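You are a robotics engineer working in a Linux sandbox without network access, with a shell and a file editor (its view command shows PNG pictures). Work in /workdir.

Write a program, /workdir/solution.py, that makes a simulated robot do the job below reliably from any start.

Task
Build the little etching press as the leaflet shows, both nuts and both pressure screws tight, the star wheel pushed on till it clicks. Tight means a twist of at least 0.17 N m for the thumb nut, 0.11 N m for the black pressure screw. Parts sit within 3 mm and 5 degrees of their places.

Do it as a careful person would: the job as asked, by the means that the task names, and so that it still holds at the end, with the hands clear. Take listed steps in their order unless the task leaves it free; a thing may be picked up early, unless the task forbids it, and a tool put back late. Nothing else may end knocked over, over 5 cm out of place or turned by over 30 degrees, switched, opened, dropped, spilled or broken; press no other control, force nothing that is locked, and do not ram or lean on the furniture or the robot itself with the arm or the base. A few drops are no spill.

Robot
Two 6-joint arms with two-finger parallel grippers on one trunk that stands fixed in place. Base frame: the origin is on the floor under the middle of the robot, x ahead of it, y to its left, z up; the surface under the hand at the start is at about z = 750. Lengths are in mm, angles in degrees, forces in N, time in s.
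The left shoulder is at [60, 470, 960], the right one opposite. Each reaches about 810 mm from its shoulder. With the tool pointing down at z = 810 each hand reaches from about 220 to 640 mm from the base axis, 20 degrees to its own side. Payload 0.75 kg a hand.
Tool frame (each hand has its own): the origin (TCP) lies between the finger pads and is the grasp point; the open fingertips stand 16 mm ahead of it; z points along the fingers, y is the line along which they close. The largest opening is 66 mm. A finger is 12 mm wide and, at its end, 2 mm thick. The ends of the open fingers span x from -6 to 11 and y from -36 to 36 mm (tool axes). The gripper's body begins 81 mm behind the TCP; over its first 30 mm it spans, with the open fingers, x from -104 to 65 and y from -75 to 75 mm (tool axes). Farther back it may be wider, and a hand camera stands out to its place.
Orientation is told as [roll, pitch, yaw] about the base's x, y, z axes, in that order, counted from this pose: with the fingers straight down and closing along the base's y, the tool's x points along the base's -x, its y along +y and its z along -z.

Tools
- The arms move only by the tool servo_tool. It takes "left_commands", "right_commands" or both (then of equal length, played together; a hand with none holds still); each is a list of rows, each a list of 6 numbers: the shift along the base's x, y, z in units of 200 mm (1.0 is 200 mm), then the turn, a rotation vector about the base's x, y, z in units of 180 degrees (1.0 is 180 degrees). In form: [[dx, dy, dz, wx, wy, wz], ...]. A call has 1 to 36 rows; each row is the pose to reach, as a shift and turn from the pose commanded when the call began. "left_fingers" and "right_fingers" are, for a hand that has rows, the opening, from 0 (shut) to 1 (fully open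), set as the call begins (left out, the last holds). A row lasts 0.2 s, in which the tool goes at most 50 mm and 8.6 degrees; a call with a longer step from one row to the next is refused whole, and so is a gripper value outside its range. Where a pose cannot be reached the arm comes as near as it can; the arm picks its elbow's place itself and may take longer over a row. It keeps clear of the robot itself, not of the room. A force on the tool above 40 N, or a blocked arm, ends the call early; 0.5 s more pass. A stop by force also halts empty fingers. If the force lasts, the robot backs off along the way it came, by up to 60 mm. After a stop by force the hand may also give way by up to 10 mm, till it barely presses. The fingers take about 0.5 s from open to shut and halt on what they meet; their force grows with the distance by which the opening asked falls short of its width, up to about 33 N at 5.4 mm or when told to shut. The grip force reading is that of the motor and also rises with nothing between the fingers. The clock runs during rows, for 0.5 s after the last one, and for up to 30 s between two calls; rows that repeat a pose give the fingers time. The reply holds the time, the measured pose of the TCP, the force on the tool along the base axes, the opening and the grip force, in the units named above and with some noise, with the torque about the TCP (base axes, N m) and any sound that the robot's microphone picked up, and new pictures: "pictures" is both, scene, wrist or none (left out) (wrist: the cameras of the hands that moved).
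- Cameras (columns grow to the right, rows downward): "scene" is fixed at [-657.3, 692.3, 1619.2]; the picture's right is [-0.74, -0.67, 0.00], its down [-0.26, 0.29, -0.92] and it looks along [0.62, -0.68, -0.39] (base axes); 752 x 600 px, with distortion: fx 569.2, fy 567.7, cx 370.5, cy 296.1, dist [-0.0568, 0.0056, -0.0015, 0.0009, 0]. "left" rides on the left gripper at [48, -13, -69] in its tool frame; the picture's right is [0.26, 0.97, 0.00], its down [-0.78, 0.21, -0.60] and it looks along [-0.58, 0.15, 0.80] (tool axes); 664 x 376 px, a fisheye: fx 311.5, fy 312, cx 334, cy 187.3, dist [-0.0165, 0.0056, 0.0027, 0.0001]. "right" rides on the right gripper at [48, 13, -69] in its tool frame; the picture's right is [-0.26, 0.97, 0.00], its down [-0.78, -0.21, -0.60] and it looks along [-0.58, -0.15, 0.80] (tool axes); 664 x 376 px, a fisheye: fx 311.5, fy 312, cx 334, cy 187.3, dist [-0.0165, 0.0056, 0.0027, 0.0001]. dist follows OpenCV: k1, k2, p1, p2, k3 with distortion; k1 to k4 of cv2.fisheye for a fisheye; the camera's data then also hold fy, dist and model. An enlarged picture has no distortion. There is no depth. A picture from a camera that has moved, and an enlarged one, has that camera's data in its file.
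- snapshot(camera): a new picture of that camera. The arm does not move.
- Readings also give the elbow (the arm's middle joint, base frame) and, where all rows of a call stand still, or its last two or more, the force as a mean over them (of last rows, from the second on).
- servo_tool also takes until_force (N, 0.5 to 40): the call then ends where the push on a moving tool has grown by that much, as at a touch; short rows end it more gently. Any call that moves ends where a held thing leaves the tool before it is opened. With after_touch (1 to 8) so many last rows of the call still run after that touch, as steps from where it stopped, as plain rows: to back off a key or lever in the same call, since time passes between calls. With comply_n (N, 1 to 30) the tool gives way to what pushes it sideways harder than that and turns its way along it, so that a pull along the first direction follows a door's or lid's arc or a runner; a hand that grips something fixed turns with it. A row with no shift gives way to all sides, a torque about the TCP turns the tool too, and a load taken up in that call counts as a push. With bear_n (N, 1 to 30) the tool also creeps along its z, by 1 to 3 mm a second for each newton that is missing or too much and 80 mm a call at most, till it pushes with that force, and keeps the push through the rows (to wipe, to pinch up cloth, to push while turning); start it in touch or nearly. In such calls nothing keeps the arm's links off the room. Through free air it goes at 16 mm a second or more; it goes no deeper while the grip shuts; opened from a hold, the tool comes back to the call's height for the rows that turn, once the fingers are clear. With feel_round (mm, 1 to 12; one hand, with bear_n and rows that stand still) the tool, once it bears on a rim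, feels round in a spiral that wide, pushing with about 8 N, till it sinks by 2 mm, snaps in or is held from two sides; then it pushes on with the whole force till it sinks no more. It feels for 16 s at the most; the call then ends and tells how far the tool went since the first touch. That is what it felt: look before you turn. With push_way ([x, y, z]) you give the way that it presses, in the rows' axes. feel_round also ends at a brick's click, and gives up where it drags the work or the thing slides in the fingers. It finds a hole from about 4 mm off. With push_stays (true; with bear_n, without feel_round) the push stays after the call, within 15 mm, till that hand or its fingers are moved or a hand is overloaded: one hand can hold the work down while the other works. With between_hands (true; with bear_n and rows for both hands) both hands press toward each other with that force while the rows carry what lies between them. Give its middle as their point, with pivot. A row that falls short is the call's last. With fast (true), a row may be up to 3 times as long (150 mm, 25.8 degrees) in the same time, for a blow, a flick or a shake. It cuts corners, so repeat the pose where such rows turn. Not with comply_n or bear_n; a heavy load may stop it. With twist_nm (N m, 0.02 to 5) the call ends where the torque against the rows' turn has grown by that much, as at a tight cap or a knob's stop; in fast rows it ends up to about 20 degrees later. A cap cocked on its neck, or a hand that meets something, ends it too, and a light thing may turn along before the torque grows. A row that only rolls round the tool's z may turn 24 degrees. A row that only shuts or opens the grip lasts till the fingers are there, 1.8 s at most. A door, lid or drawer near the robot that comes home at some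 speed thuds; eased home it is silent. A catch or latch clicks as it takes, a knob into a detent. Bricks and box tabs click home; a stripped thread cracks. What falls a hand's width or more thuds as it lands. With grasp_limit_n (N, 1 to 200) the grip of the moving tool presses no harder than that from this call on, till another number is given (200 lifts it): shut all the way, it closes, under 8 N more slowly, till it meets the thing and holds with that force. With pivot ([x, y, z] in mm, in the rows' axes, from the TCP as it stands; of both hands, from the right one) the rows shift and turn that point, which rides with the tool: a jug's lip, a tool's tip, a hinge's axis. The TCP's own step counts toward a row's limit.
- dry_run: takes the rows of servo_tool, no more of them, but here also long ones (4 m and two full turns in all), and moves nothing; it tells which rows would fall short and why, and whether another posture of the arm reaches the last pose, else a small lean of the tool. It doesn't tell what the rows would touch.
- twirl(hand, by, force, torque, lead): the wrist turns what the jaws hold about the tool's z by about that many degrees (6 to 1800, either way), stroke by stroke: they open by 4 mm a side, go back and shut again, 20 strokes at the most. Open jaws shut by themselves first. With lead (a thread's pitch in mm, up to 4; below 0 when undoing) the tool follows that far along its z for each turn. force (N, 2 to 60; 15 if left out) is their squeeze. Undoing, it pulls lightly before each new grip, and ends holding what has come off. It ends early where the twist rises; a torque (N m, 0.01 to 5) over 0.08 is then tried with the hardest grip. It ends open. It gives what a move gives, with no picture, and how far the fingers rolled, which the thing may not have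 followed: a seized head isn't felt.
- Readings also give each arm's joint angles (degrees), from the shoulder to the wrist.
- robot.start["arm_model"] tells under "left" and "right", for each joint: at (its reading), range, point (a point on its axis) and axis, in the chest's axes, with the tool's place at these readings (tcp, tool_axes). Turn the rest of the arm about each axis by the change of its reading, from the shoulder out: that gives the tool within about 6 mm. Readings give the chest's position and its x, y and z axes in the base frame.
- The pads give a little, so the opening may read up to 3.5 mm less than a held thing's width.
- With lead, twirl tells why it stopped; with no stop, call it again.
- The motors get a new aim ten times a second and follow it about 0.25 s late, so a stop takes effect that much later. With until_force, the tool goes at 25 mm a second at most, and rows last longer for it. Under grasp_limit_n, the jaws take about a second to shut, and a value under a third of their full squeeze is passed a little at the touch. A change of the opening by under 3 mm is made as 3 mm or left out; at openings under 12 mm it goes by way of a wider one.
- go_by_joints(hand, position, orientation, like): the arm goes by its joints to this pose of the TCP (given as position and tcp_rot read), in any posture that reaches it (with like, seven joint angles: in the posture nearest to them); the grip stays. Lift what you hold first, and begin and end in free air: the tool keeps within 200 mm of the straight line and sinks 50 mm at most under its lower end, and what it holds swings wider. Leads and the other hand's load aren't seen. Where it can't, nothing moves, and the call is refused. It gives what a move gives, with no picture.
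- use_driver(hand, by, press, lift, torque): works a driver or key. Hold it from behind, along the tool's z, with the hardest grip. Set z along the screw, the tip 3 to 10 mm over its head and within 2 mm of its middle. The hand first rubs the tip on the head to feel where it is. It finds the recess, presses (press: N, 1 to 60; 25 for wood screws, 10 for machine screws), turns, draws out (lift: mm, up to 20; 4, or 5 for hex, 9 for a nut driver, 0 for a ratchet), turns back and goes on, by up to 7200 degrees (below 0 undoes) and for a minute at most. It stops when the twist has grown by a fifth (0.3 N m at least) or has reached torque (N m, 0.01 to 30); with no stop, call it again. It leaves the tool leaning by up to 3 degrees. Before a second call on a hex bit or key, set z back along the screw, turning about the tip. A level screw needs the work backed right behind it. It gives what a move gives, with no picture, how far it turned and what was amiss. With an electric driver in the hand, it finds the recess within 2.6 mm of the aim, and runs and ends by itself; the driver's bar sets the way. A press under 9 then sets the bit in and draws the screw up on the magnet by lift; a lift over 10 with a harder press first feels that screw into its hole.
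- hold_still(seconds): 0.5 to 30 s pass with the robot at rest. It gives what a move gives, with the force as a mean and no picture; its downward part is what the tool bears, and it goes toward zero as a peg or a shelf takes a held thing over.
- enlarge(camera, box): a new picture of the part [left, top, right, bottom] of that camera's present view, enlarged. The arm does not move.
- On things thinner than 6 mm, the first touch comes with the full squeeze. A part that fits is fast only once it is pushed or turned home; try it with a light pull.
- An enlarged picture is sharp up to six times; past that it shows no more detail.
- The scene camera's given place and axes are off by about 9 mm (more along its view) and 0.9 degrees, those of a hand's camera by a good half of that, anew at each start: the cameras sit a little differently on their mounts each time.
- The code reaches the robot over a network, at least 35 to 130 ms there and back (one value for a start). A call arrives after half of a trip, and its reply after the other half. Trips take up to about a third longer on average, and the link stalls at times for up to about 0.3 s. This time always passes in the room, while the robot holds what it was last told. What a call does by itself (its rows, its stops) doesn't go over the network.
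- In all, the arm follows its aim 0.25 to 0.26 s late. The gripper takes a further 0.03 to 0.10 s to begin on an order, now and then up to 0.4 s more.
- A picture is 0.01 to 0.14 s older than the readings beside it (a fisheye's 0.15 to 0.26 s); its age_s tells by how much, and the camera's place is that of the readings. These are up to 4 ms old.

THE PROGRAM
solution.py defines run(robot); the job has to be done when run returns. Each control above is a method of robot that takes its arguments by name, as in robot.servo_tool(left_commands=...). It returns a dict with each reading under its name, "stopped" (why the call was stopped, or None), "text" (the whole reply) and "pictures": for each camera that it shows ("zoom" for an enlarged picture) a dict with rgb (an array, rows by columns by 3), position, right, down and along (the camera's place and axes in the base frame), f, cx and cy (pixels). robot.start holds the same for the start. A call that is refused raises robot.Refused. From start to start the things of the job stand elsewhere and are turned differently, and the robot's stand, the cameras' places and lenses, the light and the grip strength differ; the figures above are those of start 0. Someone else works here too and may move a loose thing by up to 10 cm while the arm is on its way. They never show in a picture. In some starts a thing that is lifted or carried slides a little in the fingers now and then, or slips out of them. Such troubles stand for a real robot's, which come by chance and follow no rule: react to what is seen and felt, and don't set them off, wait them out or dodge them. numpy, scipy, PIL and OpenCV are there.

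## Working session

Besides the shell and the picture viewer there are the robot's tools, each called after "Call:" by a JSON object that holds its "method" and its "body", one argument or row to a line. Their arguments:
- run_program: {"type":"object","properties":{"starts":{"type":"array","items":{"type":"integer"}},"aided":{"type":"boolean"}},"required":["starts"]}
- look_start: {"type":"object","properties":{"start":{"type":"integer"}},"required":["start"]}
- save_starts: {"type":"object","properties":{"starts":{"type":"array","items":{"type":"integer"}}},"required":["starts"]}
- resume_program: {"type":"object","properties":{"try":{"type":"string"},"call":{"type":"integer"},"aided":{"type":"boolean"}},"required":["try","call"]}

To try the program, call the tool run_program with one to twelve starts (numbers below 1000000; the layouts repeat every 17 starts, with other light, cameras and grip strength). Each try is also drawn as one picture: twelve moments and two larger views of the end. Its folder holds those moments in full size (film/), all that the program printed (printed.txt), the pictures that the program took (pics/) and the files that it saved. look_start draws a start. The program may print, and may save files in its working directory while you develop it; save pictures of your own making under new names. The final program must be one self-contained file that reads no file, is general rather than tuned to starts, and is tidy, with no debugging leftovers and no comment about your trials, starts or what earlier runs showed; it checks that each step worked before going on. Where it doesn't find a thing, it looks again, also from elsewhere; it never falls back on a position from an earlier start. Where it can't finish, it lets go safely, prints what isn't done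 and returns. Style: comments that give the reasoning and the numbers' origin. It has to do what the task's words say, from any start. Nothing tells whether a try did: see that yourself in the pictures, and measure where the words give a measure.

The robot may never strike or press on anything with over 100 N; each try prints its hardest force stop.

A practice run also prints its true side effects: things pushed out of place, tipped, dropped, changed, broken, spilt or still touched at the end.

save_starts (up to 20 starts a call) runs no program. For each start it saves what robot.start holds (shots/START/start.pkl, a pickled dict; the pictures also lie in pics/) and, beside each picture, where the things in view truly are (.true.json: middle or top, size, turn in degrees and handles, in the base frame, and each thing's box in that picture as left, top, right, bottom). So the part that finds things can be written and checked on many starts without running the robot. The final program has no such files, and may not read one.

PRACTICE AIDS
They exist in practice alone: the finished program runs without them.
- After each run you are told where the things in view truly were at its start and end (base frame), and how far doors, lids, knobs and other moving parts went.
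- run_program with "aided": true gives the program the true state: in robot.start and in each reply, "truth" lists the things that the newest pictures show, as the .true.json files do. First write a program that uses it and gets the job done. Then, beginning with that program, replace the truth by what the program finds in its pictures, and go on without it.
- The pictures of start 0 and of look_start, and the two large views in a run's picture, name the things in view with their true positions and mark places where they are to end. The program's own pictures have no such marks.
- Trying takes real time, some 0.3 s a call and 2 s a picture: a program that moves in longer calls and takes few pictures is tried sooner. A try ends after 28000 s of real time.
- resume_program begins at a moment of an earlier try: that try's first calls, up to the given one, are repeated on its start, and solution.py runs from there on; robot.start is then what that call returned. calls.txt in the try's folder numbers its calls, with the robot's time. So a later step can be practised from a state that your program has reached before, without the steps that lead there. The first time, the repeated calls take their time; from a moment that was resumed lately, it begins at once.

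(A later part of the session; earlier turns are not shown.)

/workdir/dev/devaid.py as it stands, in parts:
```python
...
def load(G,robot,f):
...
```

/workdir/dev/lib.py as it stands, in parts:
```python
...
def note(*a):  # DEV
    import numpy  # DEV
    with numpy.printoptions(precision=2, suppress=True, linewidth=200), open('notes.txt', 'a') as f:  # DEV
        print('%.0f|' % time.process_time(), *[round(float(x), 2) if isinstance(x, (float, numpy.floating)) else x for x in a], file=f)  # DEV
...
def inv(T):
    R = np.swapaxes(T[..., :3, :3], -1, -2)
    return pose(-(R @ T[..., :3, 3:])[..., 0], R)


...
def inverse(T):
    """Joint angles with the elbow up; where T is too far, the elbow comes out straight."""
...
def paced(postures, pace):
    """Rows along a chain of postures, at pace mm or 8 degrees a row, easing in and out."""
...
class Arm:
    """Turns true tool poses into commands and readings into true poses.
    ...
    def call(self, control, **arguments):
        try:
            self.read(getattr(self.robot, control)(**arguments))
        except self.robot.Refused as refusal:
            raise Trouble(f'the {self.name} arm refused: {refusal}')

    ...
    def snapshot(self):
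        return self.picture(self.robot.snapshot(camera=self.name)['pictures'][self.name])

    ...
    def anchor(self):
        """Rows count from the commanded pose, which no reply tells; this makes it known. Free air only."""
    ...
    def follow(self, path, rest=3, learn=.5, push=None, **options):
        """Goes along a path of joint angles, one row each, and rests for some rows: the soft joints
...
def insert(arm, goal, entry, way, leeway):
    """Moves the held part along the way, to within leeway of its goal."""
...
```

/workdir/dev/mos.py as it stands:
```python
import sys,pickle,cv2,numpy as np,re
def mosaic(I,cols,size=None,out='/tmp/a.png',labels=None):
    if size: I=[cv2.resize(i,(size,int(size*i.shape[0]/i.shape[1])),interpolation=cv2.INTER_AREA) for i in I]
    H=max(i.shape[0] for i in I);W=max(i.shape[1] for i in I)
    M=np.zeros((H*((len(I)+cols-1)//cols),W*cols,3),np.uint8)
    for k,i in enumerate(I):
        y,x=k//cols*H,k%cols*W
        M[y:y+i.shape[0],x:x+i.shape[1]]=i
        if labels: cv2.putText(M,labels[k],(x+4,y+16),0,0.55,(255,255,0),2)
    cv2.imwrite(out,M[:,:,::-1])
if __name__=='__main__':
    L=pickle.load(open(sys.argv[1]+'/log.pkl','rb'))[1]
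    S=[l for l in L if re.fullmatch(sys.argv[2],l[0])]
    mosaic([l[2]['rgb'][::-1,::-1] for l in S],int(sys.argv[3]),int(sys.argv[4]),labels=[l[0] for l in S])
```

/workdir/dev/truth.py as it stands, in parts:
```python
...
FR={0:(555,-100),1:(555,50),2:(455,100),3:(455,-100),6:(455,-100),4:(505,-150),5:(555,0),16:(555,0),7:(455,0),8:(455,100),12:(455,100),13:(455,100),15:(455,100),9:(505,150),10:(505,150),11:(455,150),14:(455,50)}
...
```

View /tmp/a.png

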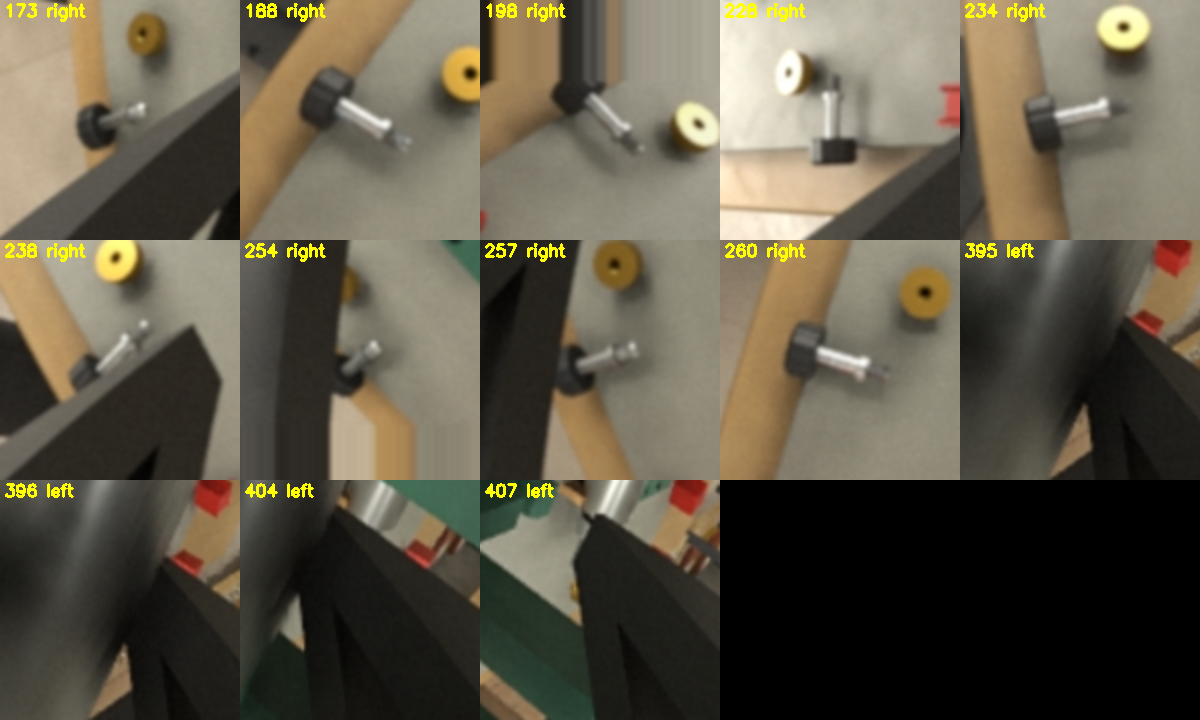

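View /workdir/runs/044_start67/film.png

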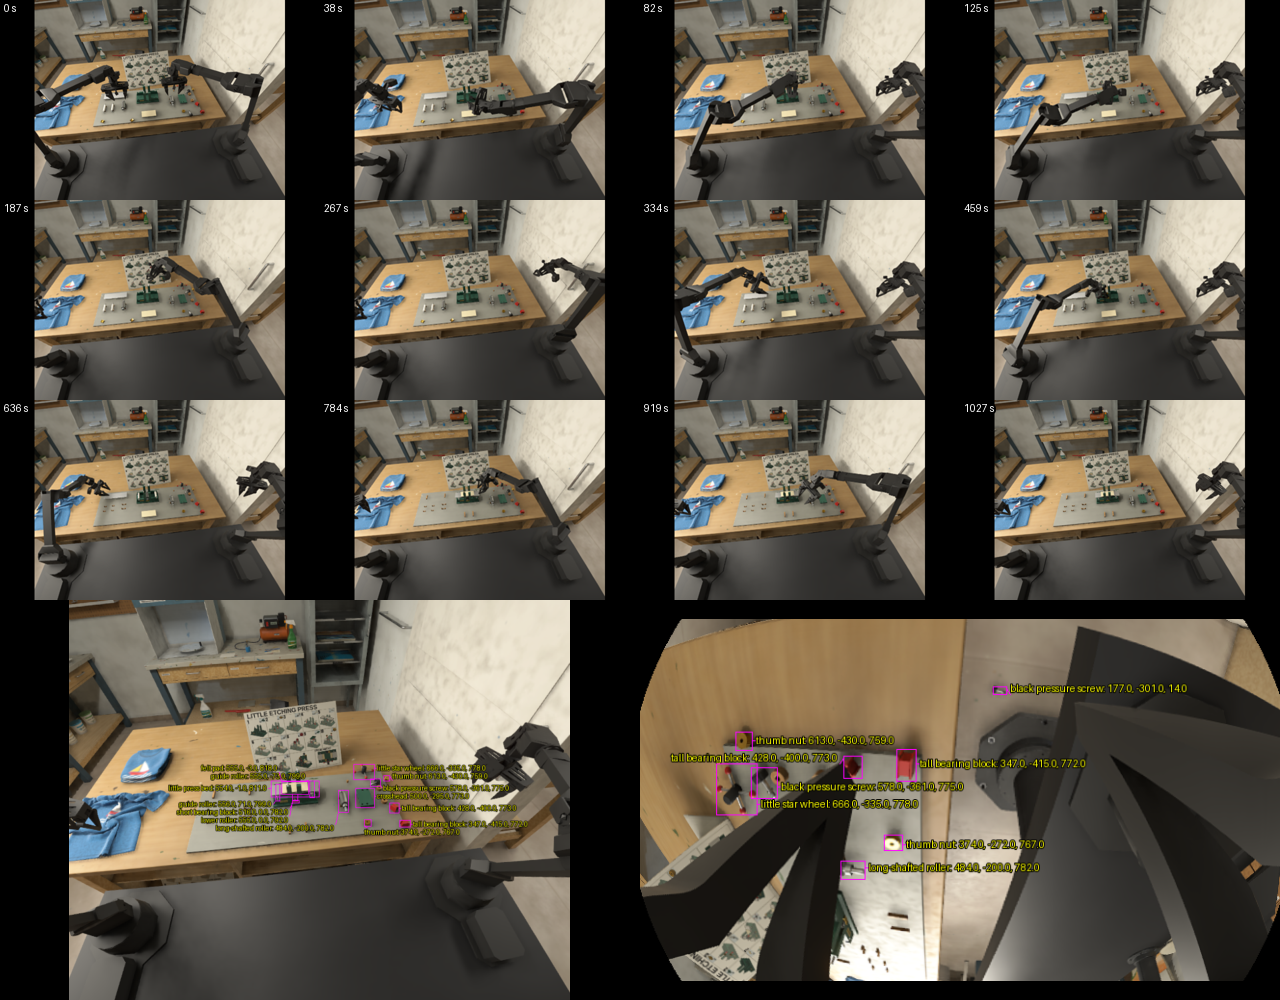

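```bash
cd /workdir/dev; cat > /tmp/t.py <<'E'
import sys;sys.path.insert(0,'/workdir/dev')
import cv2,glob,numpy as np
from mos import mosaic
F=sorted(glob.glob('/workdir/runs/044_start67/film/*'));I=[cv2.imread(f)[...,::-1] for f in F];print(I[0].shape)
h,w=I[0].shape[:2];k=w/502
c=(int((388-69)*k),int((827-600)*k))
mosaic([cv2.resize(cv2.getRectSubPix(np.ascontiguousarray(i),(90,70),c),(300,233),interpolation=cv2.INTER_CUBIC) for i in I],4,labels=[f.split('/')[-1] for f in F])
E
python /tmp/t.py
```

```text
(400, 640, 3)
```

```bash
cd /workdir/dev; cat > /tmp/t.py <<'E'
import sys;sys.path.insert(0,'/workdir/dev')
import cv2,glob,numpy as np
from mos import mosaic
F=sorted(glob.glob('/workdir/runs/044_start67/film/*'));I=[cv2.imread(f)[...,::-1] for f in F]
c=(69+int((388-69)),int((827-600)))
mosaic([cv2.resize(cv2.getRectSubPix(np.ascontiguousarray(i),(90,70),c),(300,233),interpolation=cv2.INTER_CUBIC) for i in I],4,labels=[f.split('/')[-1] for f in F])
E
python /tmp/t.py
```

```text
(no output)
```

View /tmp/a.png

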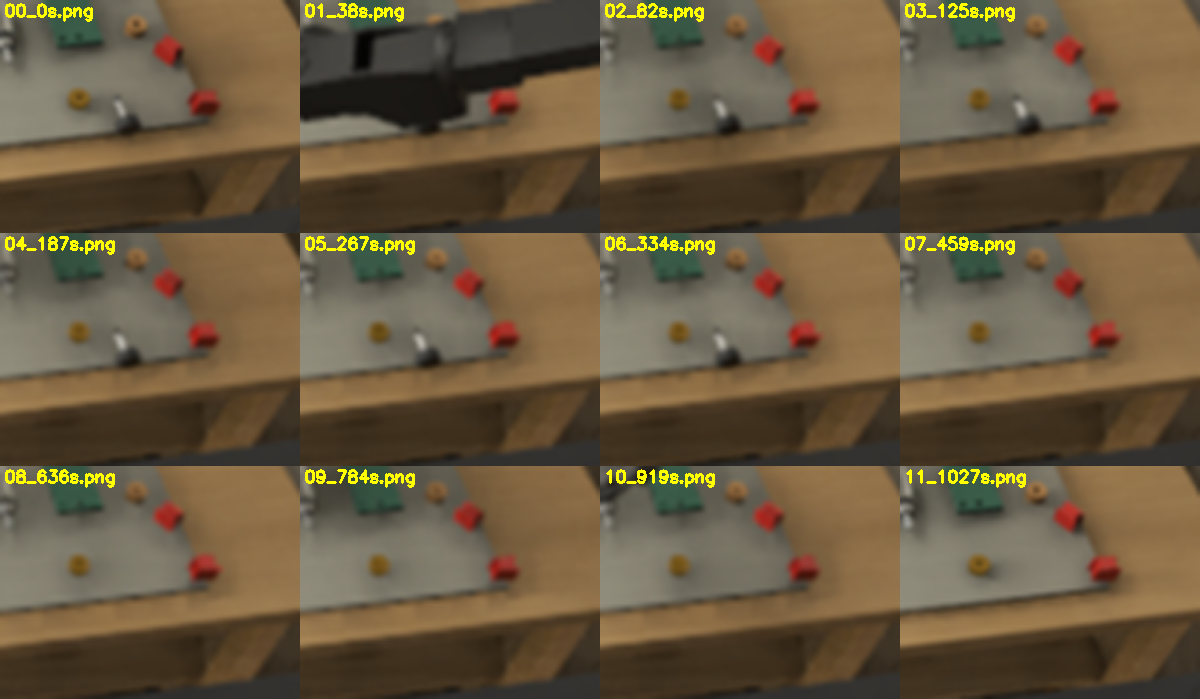

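```bash
cd /workdir/dev; cat truth.py | head -30; cat build.py; python - <<'E'
import json,glob
from truth import FR
import numpy as np
for k in range(17):
    T={}
    for f in glob.glob(f'/workdir/shots/{k}/pics/*true*'):
        t=json.load(open(f));t=t.get('things',t) if isinstance(t,dict) else t
        for x in t:
            if 'centre' in x and ('screw' in x['name'] or 'nut' in x['name']): T[tuple(x['centre'])]=x
    print(k,[(x['name'].split()[-1],(np.array(c)-[*FR[k],765]).astype(int).tolist(),x.get('tilt')) for c,x in T.items()])
E
```

```text
import json,glob,numpy as np
FR={0:(555,-100),1:(555,50),2:(455,100),3:(455,-100),6:(455,-100),4:(505,-150),5:(555,0),16:(555,0),7:(455,0),8:(455,100),12:(455,100),13:(455,100),15:(455,100),9:(505,150),10:(505,150),11:(455,150),14:(455,50)}
def things(k):
    L={}
    for f in glob.glob(f'/workdir/shots/{k%17}/pics/*.true.json'):
        for t in json.load(open(f))['things']:
            t['w']=np.array(t['centre'])-[*FR[k%17],765];L[(t['name'],tuple(t['centre']))]=t
    return list(L.values())
if __name__=='__main__':
  for k in range(17):
    print(k,FR[k],' '.join('%s(%d,%d,%d%s)'%(t['name'].split()[0][:2]+t['name'].split()[-1][0],*t['w'],'/%d'%t['tilt'] if t['tilt'] and 'screw' not in t['name'] else '') for t in things(k) if any(w in t['name'] for w in('block','nut','screw','star'))))
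import sys,glob,re
final='final' in sys.argv
src=''.join(open(f).read() for f in sorted(glob.glob('/workdir/src/[0-9]*.py')))
if final: src=''.join(l for l in src.splitlines(True) if '# DEV' not in l)
open('/workdir/dev/lib.py','w').write(src)
extra=[a for a in sys.argv[1:] if a.endswith('.py')]
if extra: src+='\n'+open(extra[0]).read()
if 'lib' not in sys.argv: open('/workdir/solution.py','w').write(src)
0 [('nut', [-192, -320, 2], 0), ('nut', [-190, -219, 2], 0), ('screw', [-138, -315, 9], 90), ('screw', [39, -408, 9], 90)]
1 [('nut', [-113, -4, 2], 0), ('nut', [-202, -92, 2], 0), ('screw', [-172, -178, 9], 90), ('screw', [115, -333, 9], 90)]
2 [('nut', [-205, -366, 2], 0), ('nut', [-161, -156, 2], 0), ('screw', [-121, -353, 9], 90), ('screw', [48, -416, 9], 90)]
3 [('nut', [-213, -126, 2], 0), ('nut', [-164, -91, 2], 0), ('screw', [-41, -387, 10], 90), ('screw', [81, -151, 10], 90)]
4 [('nut', [-122, -128, 2], 0), ('nut', [-199, -357, 2], 0), ('screw', [-228, -424, -1], 90), ('screw', [-23, -411, 1], 95)]
5 [('nut', [-97, -397, 2], 0), ('nut', [-114, -110, 2], 0), ('screw', [70, -423, 9], 90), ('screw', [20, -150, 9], 90)]
6 [('nut', [-146, -267, 2], 0), ('nut', [-95, -74, 2], 0), ('screw', [-74, -125, 9], 90), ('screw', [77, -393, 9], 90)]
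7 [('nut', [67, -430, -6], 27), ('nut', [-129, -365, 2], 0), ('screw', [-226, -479, -1], 90), ('screw', [31, -349, 9], 90)]
8 [('nut', [-125, -97, 2], 0), ('nut', [-209, -175, 2], 0), ('screw', [-169, -285, 9], 90), ('screw', [44, -357, 9], 90)]
9 [('nut', [-120, -102, 2], 0), ('nut', [-176, -432, -3], 90), ('screw', [-190, -305, 9], 90), ('screw', [205, -362, -5], 74)]
10 [('nut', [-111, -394, 2], 0), ('nut', [-160, -321, 2], 0), ('screw', [-156, -113, 9], 90), ('screw', [28, -229, 9], 90)]
11 [('nut', [-143, -439, -8], 0), ('nut', [-57, -433, -8], 0), ('screw', [-16, -442, -1], 90), ('screw', [30, -357, 10], 90)]
12 [('nut', [-127, -367, 2], 0), ('nut', [-189, -376, 2], 0), ('screw', [-182, -269, 9], 90), ('screw', [29, -382, 9], 90)]
13 [('nut', [-185, -339, 2], 0), ('nut', [-179, -430, -6], 26), ('screw', [-154, -243, 9], 90), ('screw', [51, -343, 9], 90)]
14 [('nut', [-134, -410, 2], 0), ('nut', [-139, -320, 2], 0), ('screw', [-54, -544, -1], 90), ('screw', [93, -372, 9], 90)]
15 [('nut', [-32, -364, 2], 0), ('nut', [-210, -267, 2], 0), ('screw', [-141, -363, 9], 90), ('screw', [34, -157, 9], 90)]
16 [('nut', [-181, -272, 2], 0), ('nut', [58, -430, -6], 25), ('screw', [-210, -316, 9], 90), ('screw', [21, -362, 9], 90)]
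```

```bash
cd /workdir/dev; cat > x_idle.py <<'E'
def run(robot):
    global PLAY
    arms=[Arm(robot,'left'),Arm(robot,'right')];r=np.random.default_rng(1);log=[];P0=PLAY.copy();last={};nxt=[0]
    def watch(t):
        if t<nxt[0]: return
        nxt[0]=t+100
        T=robot.snapshot(camera='scene').get('truth') or []
        T=T.get('things',T) if isinstance(T,dict) else T
        note(int(t),[(x['centre'],x.get('yaw'),x.get('tilt')) for x in T if 'screw' in x['name']],[x['centre'] for x in T if 'nut' in x['name']])
    watch(0)
    for arm,s in zip(arms,(1,-1)):
        arm.anchor();arm.follow(paced(np.array([arm.q,[0,-15,110,0,80,0]]),40))
    for arm,s in zip(arms,(1,-1)):
        for k,q0 in enumerate(np.array([[-55*s,50,35,-18,70,-60],[-55*s,25,85,-15,50,-60]],float)):
            arm.bias*=0;arm.follow(paced(np.array([arm.q,q0]),40),learn=0)
            for n in range(45):
                PLAY=P0*(1,.7,1.3)[n%3];before,side=arm.q,arm.side
                goal=arm.q+r.choice([-1,1],6)*r.choice([.06,.12,.25,.5],6)*(1 if n%15 else 4)+.1*(q0-arm.q)
                arm.follow(np.array([goal]),learn=0)
                log.append((arm.name,k,n%3,before,side,goal,inverse(inv(arm.shoulder)@arm.aim),arm.q,arm.side));watch(arm.reply['t'])
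            PLAY=P0
        arm.follow(paced(np.array([arm.q,[0,-15,110,0,80,0]]),40))
    pickle.dump(log,open('play.pkl','wb'))
    while arm.reply['t']<1000:
        arm.call('hold_still',seconds=30);watch(arm.reply['t'])
E
python build.py x_idle.py
```

```text
(no output)
```

Call:
{"method": "run_program", "body": {
  "starts": [16,67,1,2,4,7,9,11],
  "aided": true
}}

```text
start 16: the program ran to its end; ended at 1017 s after 223 calls; force stops 0; side effects: none; picture: runs/045_start16/film.png
truly, at the start (base frame, mm): short bearing block middle [346.0, 129.0, 766.0], turned 123.0 degrees; tall bearing block middle [428.0, -400.0, 773.0], turned -147.0 degrees; guide roller middle [480.0, 290.0, 775.0], turned -90.0 degrees; short bearing block middle [361.0, 351.0, 766.0], turned -115.0 degrees; tall bearing block middle [347.0, -415.0, 772.0], turned 87.0 degrees; guide roller middle [480.0, 355.0, 775.0], turned -90.0 degrees; lower roller middle [485.0, 200.0, 782.0], turned -90.0 degrees; long-shafted roller middle [484.0, -200.0, 782.0], turned -90.0 degrees; little press bed middle [610.0, 280.0, 773.0], turned -90.0 degrees; felt pad middle [385.0, 0.0, 772.0], turned -90.0 degrees; crosshead middle [500.0, -295.0, 773.0], turned -90.0 degrees; thumb nut middle [374.0, -272.0, 767.0], turned -117.0 degrees; thumb nut middle [613.0, -430.0, 759.0], turned 102.0 degrees; black pressure screw middle [345.0, -316.0, 774.0], turned 83.0 degrees; black pressure screw middle [576.0, -362.0, 774.0], turned 32.0 degrees; little star wheel middle [666.0, -335.0, 778.0], turned 89.0 degrees
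truly, at the end (base frame, mm): short bearing block middle [346.0, 129.0, 766.0], turned 123.0 degrees; tall bearing block middle [428.0, -400.0, 773.0], turned -147.0 degrees; guide roller middle [480.0, 290.0, 775.0], turned -90.0 degrees; short bearing block middle [361.0, 351.0, 766.0], turned -115.0 degrees; tall bearing block middle [347.0, -415.0, 772.0], turned 87.0 degrees; guide roller middle [480.0, 355.0, 775.0], turned -90.0 degrees; lower roller middle [485.0, 200.0, 782.0], turned -90.0 degrees; long-shafted roller middle [484.0, -200.0, 782.0], turned -90.0 degrees; little press bed middle [610.0, 280.0, 773.0], turned -90.0 degrees; felt pad middle [385.0, 0.0, 772.0], turned -90.0 degrees; crosshead middle [500.0, -295.0, 773.0], turned -90.0 degrees; thumb nut middle [374.0, -272.0, 767.0], turned -117.0 degrees; thumb nut middle [613.0, -430.0, 759.0], turned 102.0 degrees; black pressure screw middle [345.0, -316.0, 774.0], turned 83.0 degrees; black pressure screw middle [576.0, -362.0, 774.0], turned 32.0 degrees; little star wheel middle [666.0, -335.0, 778.0], turned 89.0 degrees

start 67: the program ran to its end; ended at 1018 s after 223 calls; force stops 0; side effects: none; picture: runs/045_start67/film.png
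truly, at the start (base frame, mm): short bearing block middle [346.0, 129.0, 766.0], turned 123.0 degrees; tall bearing block middle [428.0, -400.0, 773.0], turned -147.0 degrees; guide roller middle [480.0, 290.0, 775.0], turned -90.0 degrees; short bearing block middle [361.0, 351.0, 766.0], turned -115.0 degrees; tall bearing block middle [347.0, -415.0, 772.0], turned 87.0 degrees; guide roller middle [480.0, 355.0, 775.0], turned -90.0 degrees; lower roller middle [485.0, 200.0, 782.0], turned -90.0 degrees; long-shafted roller middle [484.0, -200.0, 782.0], turned -90.0 degrees; little press bed middle [610.0, 280.0, 773.0], turned -90.0 degrees; felt pad middle [385.0, 0.0, 772.0], turned -90.0 degrees; crosshead middle [500.0, -295.0, 773.0], turned -90.0 degrees; thumb nut middle [374.0, -272.0, 767.0], turned -117.0 degrees; thumb nut middle [613.0, -430.0, 759.0], turned 102.0 degrees; black pressure screw middle [345.0, -316.0, 774.0], turned 83.0 degrees; black pressure screw middle [576.0, -362.0, 774.0], turned 32.0 degrees; little star wheel middle [666.0, -335.0, 778.0], turned 89.0 degrees
truly, at the end (base frame, mm): short bearing block middle [346.0, 129.0, 766.0], turned 123.0 degrees; tall bearing block middle [428.0, -400.0, 773.0], turned -147.0 degrees; guide roller middle [480.0, 290.0, 775.0], turned -90.0 degrees; short bearing block middle [361.0, 351.0, 766.0], turned -115.0 degrees; tall bearing block middle [347.0, -415.0, 772.0], turned 87.0 degrees; guide roller middle [480.0, 355.0, 775.0], turned -90.0 degrees; lower roller middle [485.0, 200.0, 782.0], turned -90.0 degrees; long-shafted roller middle [484.0, -200.0, 782.0], turned -90.0 degrees; little press bed middle [610.0, 280.0, 773.0], turned -90.0 degrees; felt pad middle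 [385.0, 0.0, 772.0], turned -90.0 degrees; crosshead middle [500.0, -295.0, 773.0], turned -90.0 degrees; thumb nut middle [374.0, -272.0, 767.0], turned -117.0 degrees; thumb nut middle [613.0, -430.0, 759.0], turned 102.0 degrees; black pressure screw middle [345.0, -316.0, 774.0], turned 83.0 degrees; black pressure screw middle [576.0, -362.0, 774.0], turned 32.0 degrees; little star wheel middle [666.0, -335.0, 778.0], turned 89.0 degrees

start 1: the program ran to its end; ended at 1008 s after 223 calls; force stops 0; side effects: none; picture: runs/045_start1/film.png
truly, at the start (base frame, mm): short bearing block middle [370.0, 195.0, 766.0], turned -117.0 degrees; tall bearing block middle [418.0, -37.0, 773.0], turned -103.0 degrees; guide roller middle [480.0, 340.0, 775.0], turned -90.0 degrees; short bearing block middle [549.0, 464.0, 766.0], turned -176.0 degrees; tall bearing block middle [404.0, -283.0, 773.0], turned -76.0 degrees; guide roller middle [480.0, 405.0, 775.0], turned -90.0 degrees; lower roller middle [485.0, 250.0, 782.0], turned -90.0 degrees; long-shafted roller middle [485.0, -150.0, 782.0], turned -90.0 degrees; little press bed middle [610.0, 330.0, 773.0], turned -90.0 degrees; felt pad middle [385.0, 50.0, 772.0], turned -90.0 degrees; crosshead middle [500.0, -245.0, 773.0], turned -90.0 degrees; thumb nut middle [442.0, 46.0, 767.0], turned 15.0 degrees; thumb nut middle [353.0, -42.0, 767.0], turned -89.0 degrees; black pressure screw middle [383.0, -128.0, 774.0], turned -119.0 degrees; black pressure screw middle [670.0, -283.0, 774.0], turned 73.0 degrees; little star wheel middle [612.0, -195.0, 778.0], turned -90.0 degrees
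truly, at the end (base frame, mm): short bearing block middle [370.0, 195.0, 766.0], turned -117.0 degrees; tall bearing block middle [418.0, -37.0, 773.0], turned -103.0 degrees; guide roller middle [480.0, 340.0, 775.0], turned -90.0 degrees; short bearing block middle [549.0, 464.0, 766.0], turned -176.0 degrees; tall bearing block middle [404.0, -283.0, 773.0], turned -76.0 degrees; guide roller middle [480.0, 405.0, 775.0], turned -90.0 degrees; lower roller middle [485.0, 250.0, 782.0], turned -90.0 degrees; long-shafted roller middle [485.0, -150.0, 782.0], turned -90.0 degrees; little press bed middle [610.0, 330.0, 773.0], turned -90.0 degrees; felt pad middle [385.0, 50.0, 772.0], turned -90.0 degrees; crosshead middle [500.0, -245.0, 773.0], turned -90.0 degrees; thumb nut middle [442.0, 46.0, 767.0], turned 15.0 degrees; thumb nut middle [353.0, -42.0, 767.0], turned -89.0 degrees; black pressure screw middle [383.0, -128.0, 774.0], turned -119.0 degrees; black pressure screw middle [670.0, -283.0, 774.0], turned 73.0 degrees; little star wheel middle [612.0, -195.0, 778.0], turned -90.0 degrees

start 2: the program ran to its end; ended at 1008 s after 223 calls; force stops 0; side effects: none; picture: runs/045_start2/film.png
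truly, at the start (base frame, mm): short bearing block middle [323.0, 189.0, 766.0], turned -3.0 degrees; tall bearing block middle [245.0, -200.0, 773.0], turned 62.0 degrees; guide roller middle [380.0, 390.0, 775.0], turned -90.0 degrees; short bearing block middle [294.0, 376.0, 766.0], turned 104.0 degrees; tall bearing block middle [265.0, 14.0, 773.0], turned 177.0 degrees; guide roller middle [380.0, 455.0, 775.0], turned -90.0 degrees; lower roller middle [385.0, 300.0, 782.0], turned -90.0 degrees; long-shafted roller middle [384.0, -100.0, 782.0], turned -90.0 degrees; little press bed middle [510.0, 380.0, 773.0], turned -90.0 degrees; felt pad middle [285.0, 100.0, 772.0], turned -90.0 degrees; crosshead middle [400.0, -195.0, 773.0], turned -90.0 degrees; thumb nut middle [250.0, -266.0, 767.0], turned -4.0 degrees; thumb nut middle [294.0, -56.0, 767.0], turned 1.0 degrees; black pressure screw middle [334.0, -253.0, 774.0], turned 146.0 degrees; black pressure screw middle [503.0, -316.0, 774.0], turned -135.0 degrees; little star wheel middle [583.0, -173.0, 771.0], turned 0.0 degrees
truly, at the end (base frame, mm): short bearing block middle [323.0, 189.0, 766.0], turned -3.0 degrees; tall bearing block middle [245.0, -200.0, 773.0], turned 62.0 degrees; guide roller middle [380.0, 390.0, 775.0], turned -90.0 degrees; short bearing block middle [294.0, 376.0, 766.0], turned 104.0 degrees; tall bearing block middle [265.0, 14.0, 773.0], turned 177.0 degrees; guide roller middle [380.0, 455.0, 775.0], turned -90.0 degrees; lower roller middle [385.0, 300.0, 782.0], turned -90.0 degrees; long-shafted roller middle [384.0, -100.0, 782.0], turned -90.0 degrees; little press bed middle [510.0, 380.0, 773.0], turned -90.0 degrees; felt pad middle [285.0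, 100.0, 772.0], turned -90.0 degrees; crosshead middle [400.0, -195.0, 773.0], turned -90.0 degrees; thumb nut middle [250.0, -266.0, 767.0], turned -4.0 degrees; thumb nut middle [294.0, -56.0, 767.0], turned 1.0 degrees; black pressure screw middle [334.0, -253.0, 774.0], turned 146.0 degrees; black pressure screw middle [503.0, -316.0, 774.0], turned -135.0 degrees; little star wheel middle [583.0, -173.0, 771.0], turned 0.0 degrees

start 4: the program ran to its end; ended at 1026 s after 223 calls; force stops 0; side effects: none; picture: runs/045_start4/film.png
truly, at the start (base frame, mm): short bearing block middle [316.0, -9.0, 766.0], turned 178.0 degrees; tall bearing block middle [307.0, -431.0, 773.0], turned 57.0 degrees; guide roller middle [430.0, 140.0, 775.0], turned -90.0 degrees; short bearing block middle [418.0, 288.0, 756.0], turned 82.0 degrees; tall bearing block middle [404.0, -174.0, 773.0], turned 118.0 degrees; guide roller middle [430.0, 205.0, 775.0], turned -90.0 degrees; lower roller middle [435.0, 50.0, 782.0], turned -90.0 degrees; long-shafted roller middle [435.0, -350.0, 782.0], turned -90.0 degrees; little press bed middle [560.0, 130.0, 773.0], turned -90.0 degrees; felt pad middle [335.0, -150.0, 772.0], turned -90.0 degrees; crosshead middle [450.0, -445.0, 773.0], turned -90.0 degrees; thumb nut middle [383.0, -278.0, 767.0], turned 75.0 degrees; thumb nut middle [306.0, -507.0, 767.0], turned -109.0 degrees; black pressure screw middle [277.0, -574.0, 764.0], turned -144.0 degrees; black pressure screw middle [482.0, -561.0, 766.0], turned -158.0 degrees; little star wheel middle [562.0, -395.0, 778.0], turned -90.0 degrees
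truly, at the end (base frame, mm): short bearing block middle [316.0, -9.0, 766.0], turned 178.0 degrees; tall bearing block middle [307.0, -431.0, 773.0], turned 57.0 degrees; guide roller middle [430.0, 140.0, 775.0], turned -90.0 degrees; short bearing block middle [418.0, 288.0, 756.0], turned 82.0 degrees; tall bearing block middle [404.0, -174.0, 773.0], turned 118.0 degrees; guide roller middle [430.0, 205.0, 775.0], turned -90.0 degrees; lower roller middle [435.0, 50.0, 782.0], turned -90.0 degrees; long-shafted roller middle [435.0, -350.0, 782.0], turned -90.0 degrees; little press bed middle [560.0, 130.0, 773.0], turned -90.0 degrees; felt pad middle [335.0, -150.0, 772.0], turned -90.0 degrees; crosshead middle [450.0, -445.0, 773.0], turned -90.0 degrees; thumb nut middle [383.0, -278.0, 767.0], turned 75.0 degrees; thumb nut middle [306.0, -507.0, 767.0], turned -109.0 degrees; black pressure screw middle [277.0, -574.0, 764.0], turned -144.0 degrees; black pressure screw middle [482.0, -561.0, 766.0], turned -158.0 degrees; little star wheel middle [562.0, -395.0, 778.0], turned -90.0 degrees

start 7: the program ran to its end; ended at 1030 s after 223 calls; force stops 0; side effects: none; picture: runs/045_start7/film.png
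truly, at the start (base frame, mm): short bearing block middle [351.0, 79.0, 766.0], turned 121.0 degrees; tall bearing block middle [328.0, -115.0, 773.0], turned 153.0 degrees; guide roller middle [380.0, 290.0, 775.0], turned -90.0 degrees; short bearing block middle [452.0, 241.0, 766.0], turned -20.0 degrees; tall bearing block middle [413.0, -409.0, 773.0], turned -33.0 degrees; guide roller middle [380.0, 355.0, 775.0], turned -90.0 degrees; lower roller middle [385.0, 200.0, 782.0], turned -90.0 degrees; long-shafted roller middle [384.0, -200.0, 782.0], turned -90.0 degrees; little press bed middle [510.0, 280.0, 773.0], turned -90.0 degrees; felt pad middle [285.0, 0.0, 772.0], turned -90.0 degrees; crosshead middle [400.0, -295.0, 773.0], turned -90.0 degrees; thumb nut middle [522.0, -430.0, 759.0], turned 13.0 degrees; thumb nut middle [326.0, -365.0, 767.0], turned 139.0 degrees; black pressure screw middle [229.0, -479.0, 764.0], turned 84.0 degrees; black pressure screw middle [486.0, -349.0, 774.0], turned -50.0 degrees; little star wheel middle [512.0, -245.0, 778.0], turned -90.0 degrees
truly, at the end (base frame, mm): short bearing block middle [351.0, 79.0, 766.0], turned 121.0 degrees; tall bearing block middle [328.0, -115.0, 773.0], turned 153.0 degrees; guide roller middle [380.0, 290.0, 775.0], turned -90.0 degrees; short bearing block middle [452.0, 241.0, 766.0], turned -20.0 degrees; tall bearing block middle [413.0, -409.0, 773.0], turned -33.0 degrees; guide roller middle [380.0, 355.0, 775.0], turned -90.0 degrees; lower roller middle [385.0, 200.0, 782.0], turned -90.0 degrees; long-shafted roller middle [384.0, -200.0, 782.0], turned -90.0 degrees; little press bed middle [510.0, 280.0, 773.0], turned -90.0 degrees; felt pad middle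 [285.0, 0.0, 772.0], turned -90.0 degrees; crosshead middle [400.0, -295.0, 773.0], turned -90.0 degrees; thumb nut middle [522.0, -430.0, 759.0], turned 13.0 degrees; thumb nut middle [326.0, -365.0, 767.0], turned 139.0 degrees; black pressure screw middle [229.0, -479.0, 764.0], turned 84.0 degrees; black pressure screw middle [486.0, -349.0, 774.0], turned -50.0 degrees; little star wheel middle [512.0, -245.0, 778.0], turned -90.0 degrees

start 9: the program ran to its end; ended at 1018 s after 223 calls; force stops 0; side effects: none; picture: runs/045_start9/film.png
truly, at the start (base frame, mm): short bearing block middle [414.0, 277.0, 766.0], turned 147.0 degrees; tall bearing block middle [327.0, 32.0, 773.0], turned -133.0 degrees; guide roller middle [430.0, 440.0, 775.0], turned -90.0 degrees; short bearing block middle [468.0, 542.0, 766.0], turned -141.0 degrees; tall bearing block middle [287.0, 232.0, 772.0], turned -179.0 degrees; guide roller middle [430.0, 505.0, 775.0], turned -90.0 degrees; lower roller middle [435.0, 350.0, 782.0], turned -90.0 degrees; long-shafted roller middle [434.0, -50.0, 782.0], turned -90.0 degrees; little press bed middle [560.0, 430.0, 773.0], turned -90.0 degrees; felt pad middle [335.0, 150.0, 772.0], turned -90.0 degrees; crosshead middle [450.0, -145.0, 773.0], turned -90.0 degrees; thumb nut middle [385.0, 48.0, 767.0], turned -178.0 degrees; thumb nut middle [329.0, -282.0, 762.0], turned 178.0 degrees; black pressure screw middle [315.0, -155.0, 774.0], turned -71.0 degrees; black pressure screw middle [710.0, -212.0, 760.0], turned -72.0 degrees; little star wheel middle [562.0, -95.0, 778.0], turned -90.0 degrees
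truly, at the end (base frame, mm): short bearing block middle [414.0, 277.0, 766.0], turned 147.0 degrees; tall bearing block middle [327.0, 32.0, 773.0], turned -133.0 degrees; guide roller middle [430.0, 440.0, 775.0], turned -90.0 degrees; short bearing block middle [468.0, 542.0, 766.0], turned -141.0 degrees; tall bearing block middle [287.0, 232.0, 772.0], turned -179.0 degrees; guide roller middle [430.0, 505.0, 775.0], turned -90.0 degrees; lower roller middle [435.0, 350.0, 782.0], turned -90.0 degrees; long-shafted roller middle [434.0, -50.0, 782.0], turned -90.0 degrees; little press bed middle [560.0, 430.0, 773.0], turned -90.0 degrees; felt pad middle [335.0, 150.0, 772.0], turned -90.0 degrees; crosshead middle [450.0, -145.0, 773.0], turned -90.0 degrees; thumb nut middle [385.0, 48.0, 767.0], turned -178.0 degrees; thumb nut middle [329.0, -282.0, 762.0], turned 178.0 degrees; black pressure screw middle [315.0, -155.0, 774.0], turned -71.0 degrees; black pressure screw middle [710.0, -212.0, 760.0], turned -72.0 degrees; little star wheel middle [562.0, -95.0, 778.0], turned -90.0 degrees

start 11: the program ran to its end; ended at 1007 s after 223 calls; force stops 0; side effects: none; picture: runs/045_start11/film.png
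truly, at the start (base frame, mm): short bearing block middle [338.0, 270.0, 766.0], turned -14.0 degrees; tall bearing block middle [313.0, 11.0, 773.0], turned 149.0 degrees; guide roller middle [380.0, 440.0, 775.0], turned -90.0 degrees; short bearing block middle [274.0, 496.0, 766.0], turned 4.0 degrees; tall bearing block middle [254.0, -38.0, 773.0], turned 74.0 degrees; guide roller middle [380.0, 505.0, 775.0], turned -90.0 degrees; lower roller middle [385.0, 350.0, 782.0], turned -90.0 degrees; long-shafted roller middle [384.0, -50.0, 782.0], turned -90.0 degrees; little press bed middle [510.0, 430.0, 773.0], turned -90.0 degrees; felt pad middle [285.0, 150.0, 772.0], turned -90.0 degrees; crosshead middle [400.0, -145.0, 773.0], turned -90.0 degrees; thumb nut middle [312.0, -289.0, 757.0], turned 78.0 degrees; thumb nut middle [398.0, -283.0, 757.0], turned 173.0 degrees; black pressure screw middle [439.0, -292.0, 764.0], turned -88.0 degrees; black pressure screw middle [485.0, -207.0, 775.0], turned 79.0 degrees; little star wheel middle [512.0, -95.0, 778.0], turned -90.0 degrees
truly, at the end (base frame, mm): short bearing block middle [338.0, 270.0, 766.0], turned -14.0 degrees; tall bearing block middle [313.0, 11.0, 773.0], turned 149.0 degrees; guide roller middle [380.0, 440.0, 775.0], turned -90.0 degrees; short bearing block middle [274.0, 496.0, 766.0], turned 4.0 degrees; tall bearing block middle [254.0, -38.0, 773.0], turned 74.0 degrees; guide roller middle [380.0, 505.0, 775.0], turned -90.0 degrees; lower roller middle [385.0, 350.0, 782.0], turned -90.0 degrees; long-shafted roller middle [384.0, -50.0, 782.0], turned -90.0 degrees; little press bed middle [510.0, 430.0, 773.0], turned -90.0 degrees; felt pad middle [285.0, 150.0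, 772.0], turned -90.0 degrees; crosshead middle [400.0, -145.0, 773.0], turned -90.0 degrees; thumb nut middle [312.0, -289.0, 757.0], turned 78.0 degrees; thumb nut middle [398.0, -283.0, 757.0], turned 173.0 degrees; black pressure screw middle [439.0, -292.0, 764.0], turned -88.0 degrees; black pressure screw middle [485.0, -207.0, 775.0], turned 79.0 degrees; little star wheel middle [512.0, -95.0, 778.0], turned -90.0 degrees
```

```bash
cd /workdir/runs; ls -d *start16 *start33 2>/dev/null; grep -n "not where it was\|otherwise" -B6 044_start51/notes.txt | grep -v pic | sed -n '8,60p' | cut -c1-230
```

```text
015_start16
045_start16
641-126|   locate tall bearing block [0.19, 0.3, 0.3, 0.3, 0.58] 0.28 832 moved [  11.    -28.2    21.53 -177.34    0.81   -0.27] at [-197.43  130.8     4.88] TRUE [-197  130    8] yaw 53.0 tilt 0
643:126| TROUBLE the tall bearing block is not where it was
644-128| plan tall bearing block [-197.43  130.8     4.88] take [0.   1.02] finish [3.55 0.02] direct [inf inf] best [ 9.96 14.19]
645-128| take left tall bearing block lean 32.14 t 758.6
646-130|   locate tall bearing block [0.47, 0.53, 0.53, 0.57, 0.69] 0.37 666 moved [ -0.67 -16.5   10.78 -92.26  -1.18   0.56] at [-198.76  127.36    7.59] TRUE [-197  130    8] yaw 53.0 tilt 0
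648:130| TROUBLE the tall bearing block lies otherwise than was planned for
--
696-146|   locate tall bearing block [0.61, 0.64, 0.66, 0.66] 0.49 716 moved [ 0.37  1.76  0.12  1.5   0.99 -0.35] at [-110.11  109.4    10.42] TRUE [-109  110    8] yaw -179.0 tilt 0
698-146| plan tall bearing block [-110.11  109.4    10.42] take [0.02 0.08] finish [4.42 0.03] direct [4.58 1.55] best [4.58 1.55]
699-146| take right tall bearing block lean 31.5 t 1032.0
700-147|   locate tall bearing block [0.55, 0.52, 0.52, 0.55, 0.81] 0.77 545 moved [  -0.26  -14.53   12.14    0.94 -128.92 -125.57] at [-109.02  109.79    8.77] TRUE [-109  110    8] yaw -179.0 tilt 0
702:147| TROUBLE the tall bearing block lies otherwise than was planned for
--
1327-189|   locate pressure screw [0.08, 0.09, 0.09, 0.09] 0.01 418 moved [-0.3   0.76 -0.26  0.22  0.63  0.  ] at [  38.72 -406.89    8.65] TRUE [  59 -580   -1] yaw 109.0 tilt 90
1329-190|   locate pressure screw [0.08, 0.07, 0.09, 0.11] 0.02 382 moved [-0.97  6.6  -2.45  8.51  3.11  0.01] at [  39.06 -403.5     8.26] TRUE [  59 -580   -1] yaw 109.0 tilt 90
1331-190|   locate pressure screw [0.09, 0.08, 0.08, 0.09] 0.02 386 moved [-0.44 -0.09  0.85 -0.46 -0.92  0.  ] at [  38.94 -408.1     9.45] TRUE [  59 -580   -1] yaw 109.0 tilt 90
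1333:190| TROUBLE the pressure screw is not where it was
```

```bash
cd /workdir/dev; cat > /tmp/t.py <<'E'
import sys;sys.path.insert(0,'/workdir/dev')
import cv2,glob,numpy as np,json
from n1 import *
from mos import mosaic
from truth import FR
I=[];L=[]
for run,k,c in (('044_start51',0,(39,-408,9)),):
    F=sorted(glob.glob(f'/workdir/runs/{run}/film/*'))
    d=json.load(open(glob.glob(f'/workdir/runs/{run}/pics/*scene.json')[0]))
    P=np.array(c)+[*FR[k],765]-d['position'];v=np.array([d['right'],d['down'],d['along']])@P;uv=v[:2]/v[2]*d['f']+[d['cx'],d['cy']]
    uv=(uv-[376,300])*400/600+[320,200]
    for f in F: I.append(cv2.resize(cv2.getRectSubPix(np.ascontiguousarray(cv2.imread(f)[...,::-1]),(90,70),tuple(map(float,uv))),(300,233),interpolation=cv2.INTER_CUBIC));L.append(f.split('/')[-1])
mosaic(I,4,labels=L)
E
python /tmp/t.py; grep -n "SAVED" ../runs/044_start51/notes.txt | cut -c1-90
```

```text
113:73| SAVED 0 182 [('guide roller', [-75, 353, 9], 0.81), ('guide roller', [-78, 283, 4]
173:83| SAVED far short block 1 239 t 285.9 333.5 MB 234
229:89| SAVED near short block 2 295 t 383.4 432.7 MB 234
323:98| SAVED lower roller 3 391 t 514.4 588.6 MB 234
379:102| SAVED right guide roller 4 444 t 635.1 670.6 MB 234
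409:104| SAVED left guide roller 5 472 t 713.4 675.9 MB 234
529:112| SAVED bed 6 587 t 758.6 885.5 MB 234
571:114| SAVED felt 7 620 t 758.6 930.7 MB 234
602:116| SAVED long-shafted roller 8 646 t 758.6 966.9 MB 234
634:122| SAVED far tall block 9 672 t 758.6 1008.2 MB 234
736:151| SAVED near tall block 10 771 t 1146.0 1204.2 MB 234
767:153| SAVED crosshead 11 798 t 1146.0 1243.1 MB 234
945:162| SAVED far thumb nut 12 989 t 1146.0 1600.7 MB 234
1102:169| SAVED near thumb nut 13 1155 t 1146.0 1920.7 MB 234
1130:172| SAVED look at the bed 14 1181 t 1146.0 1956.4 MB 234
1322:188| SAVED far pressure screw 15 1383 t 1146.0 2307.9 MB 234
1492:210| SAVED near pressure screw 16 1568 t 1146.0 2690.8 MB 234
1541:213| SAVED star wheel 17 1614 t 1146.0 2773.7 MB 234
```

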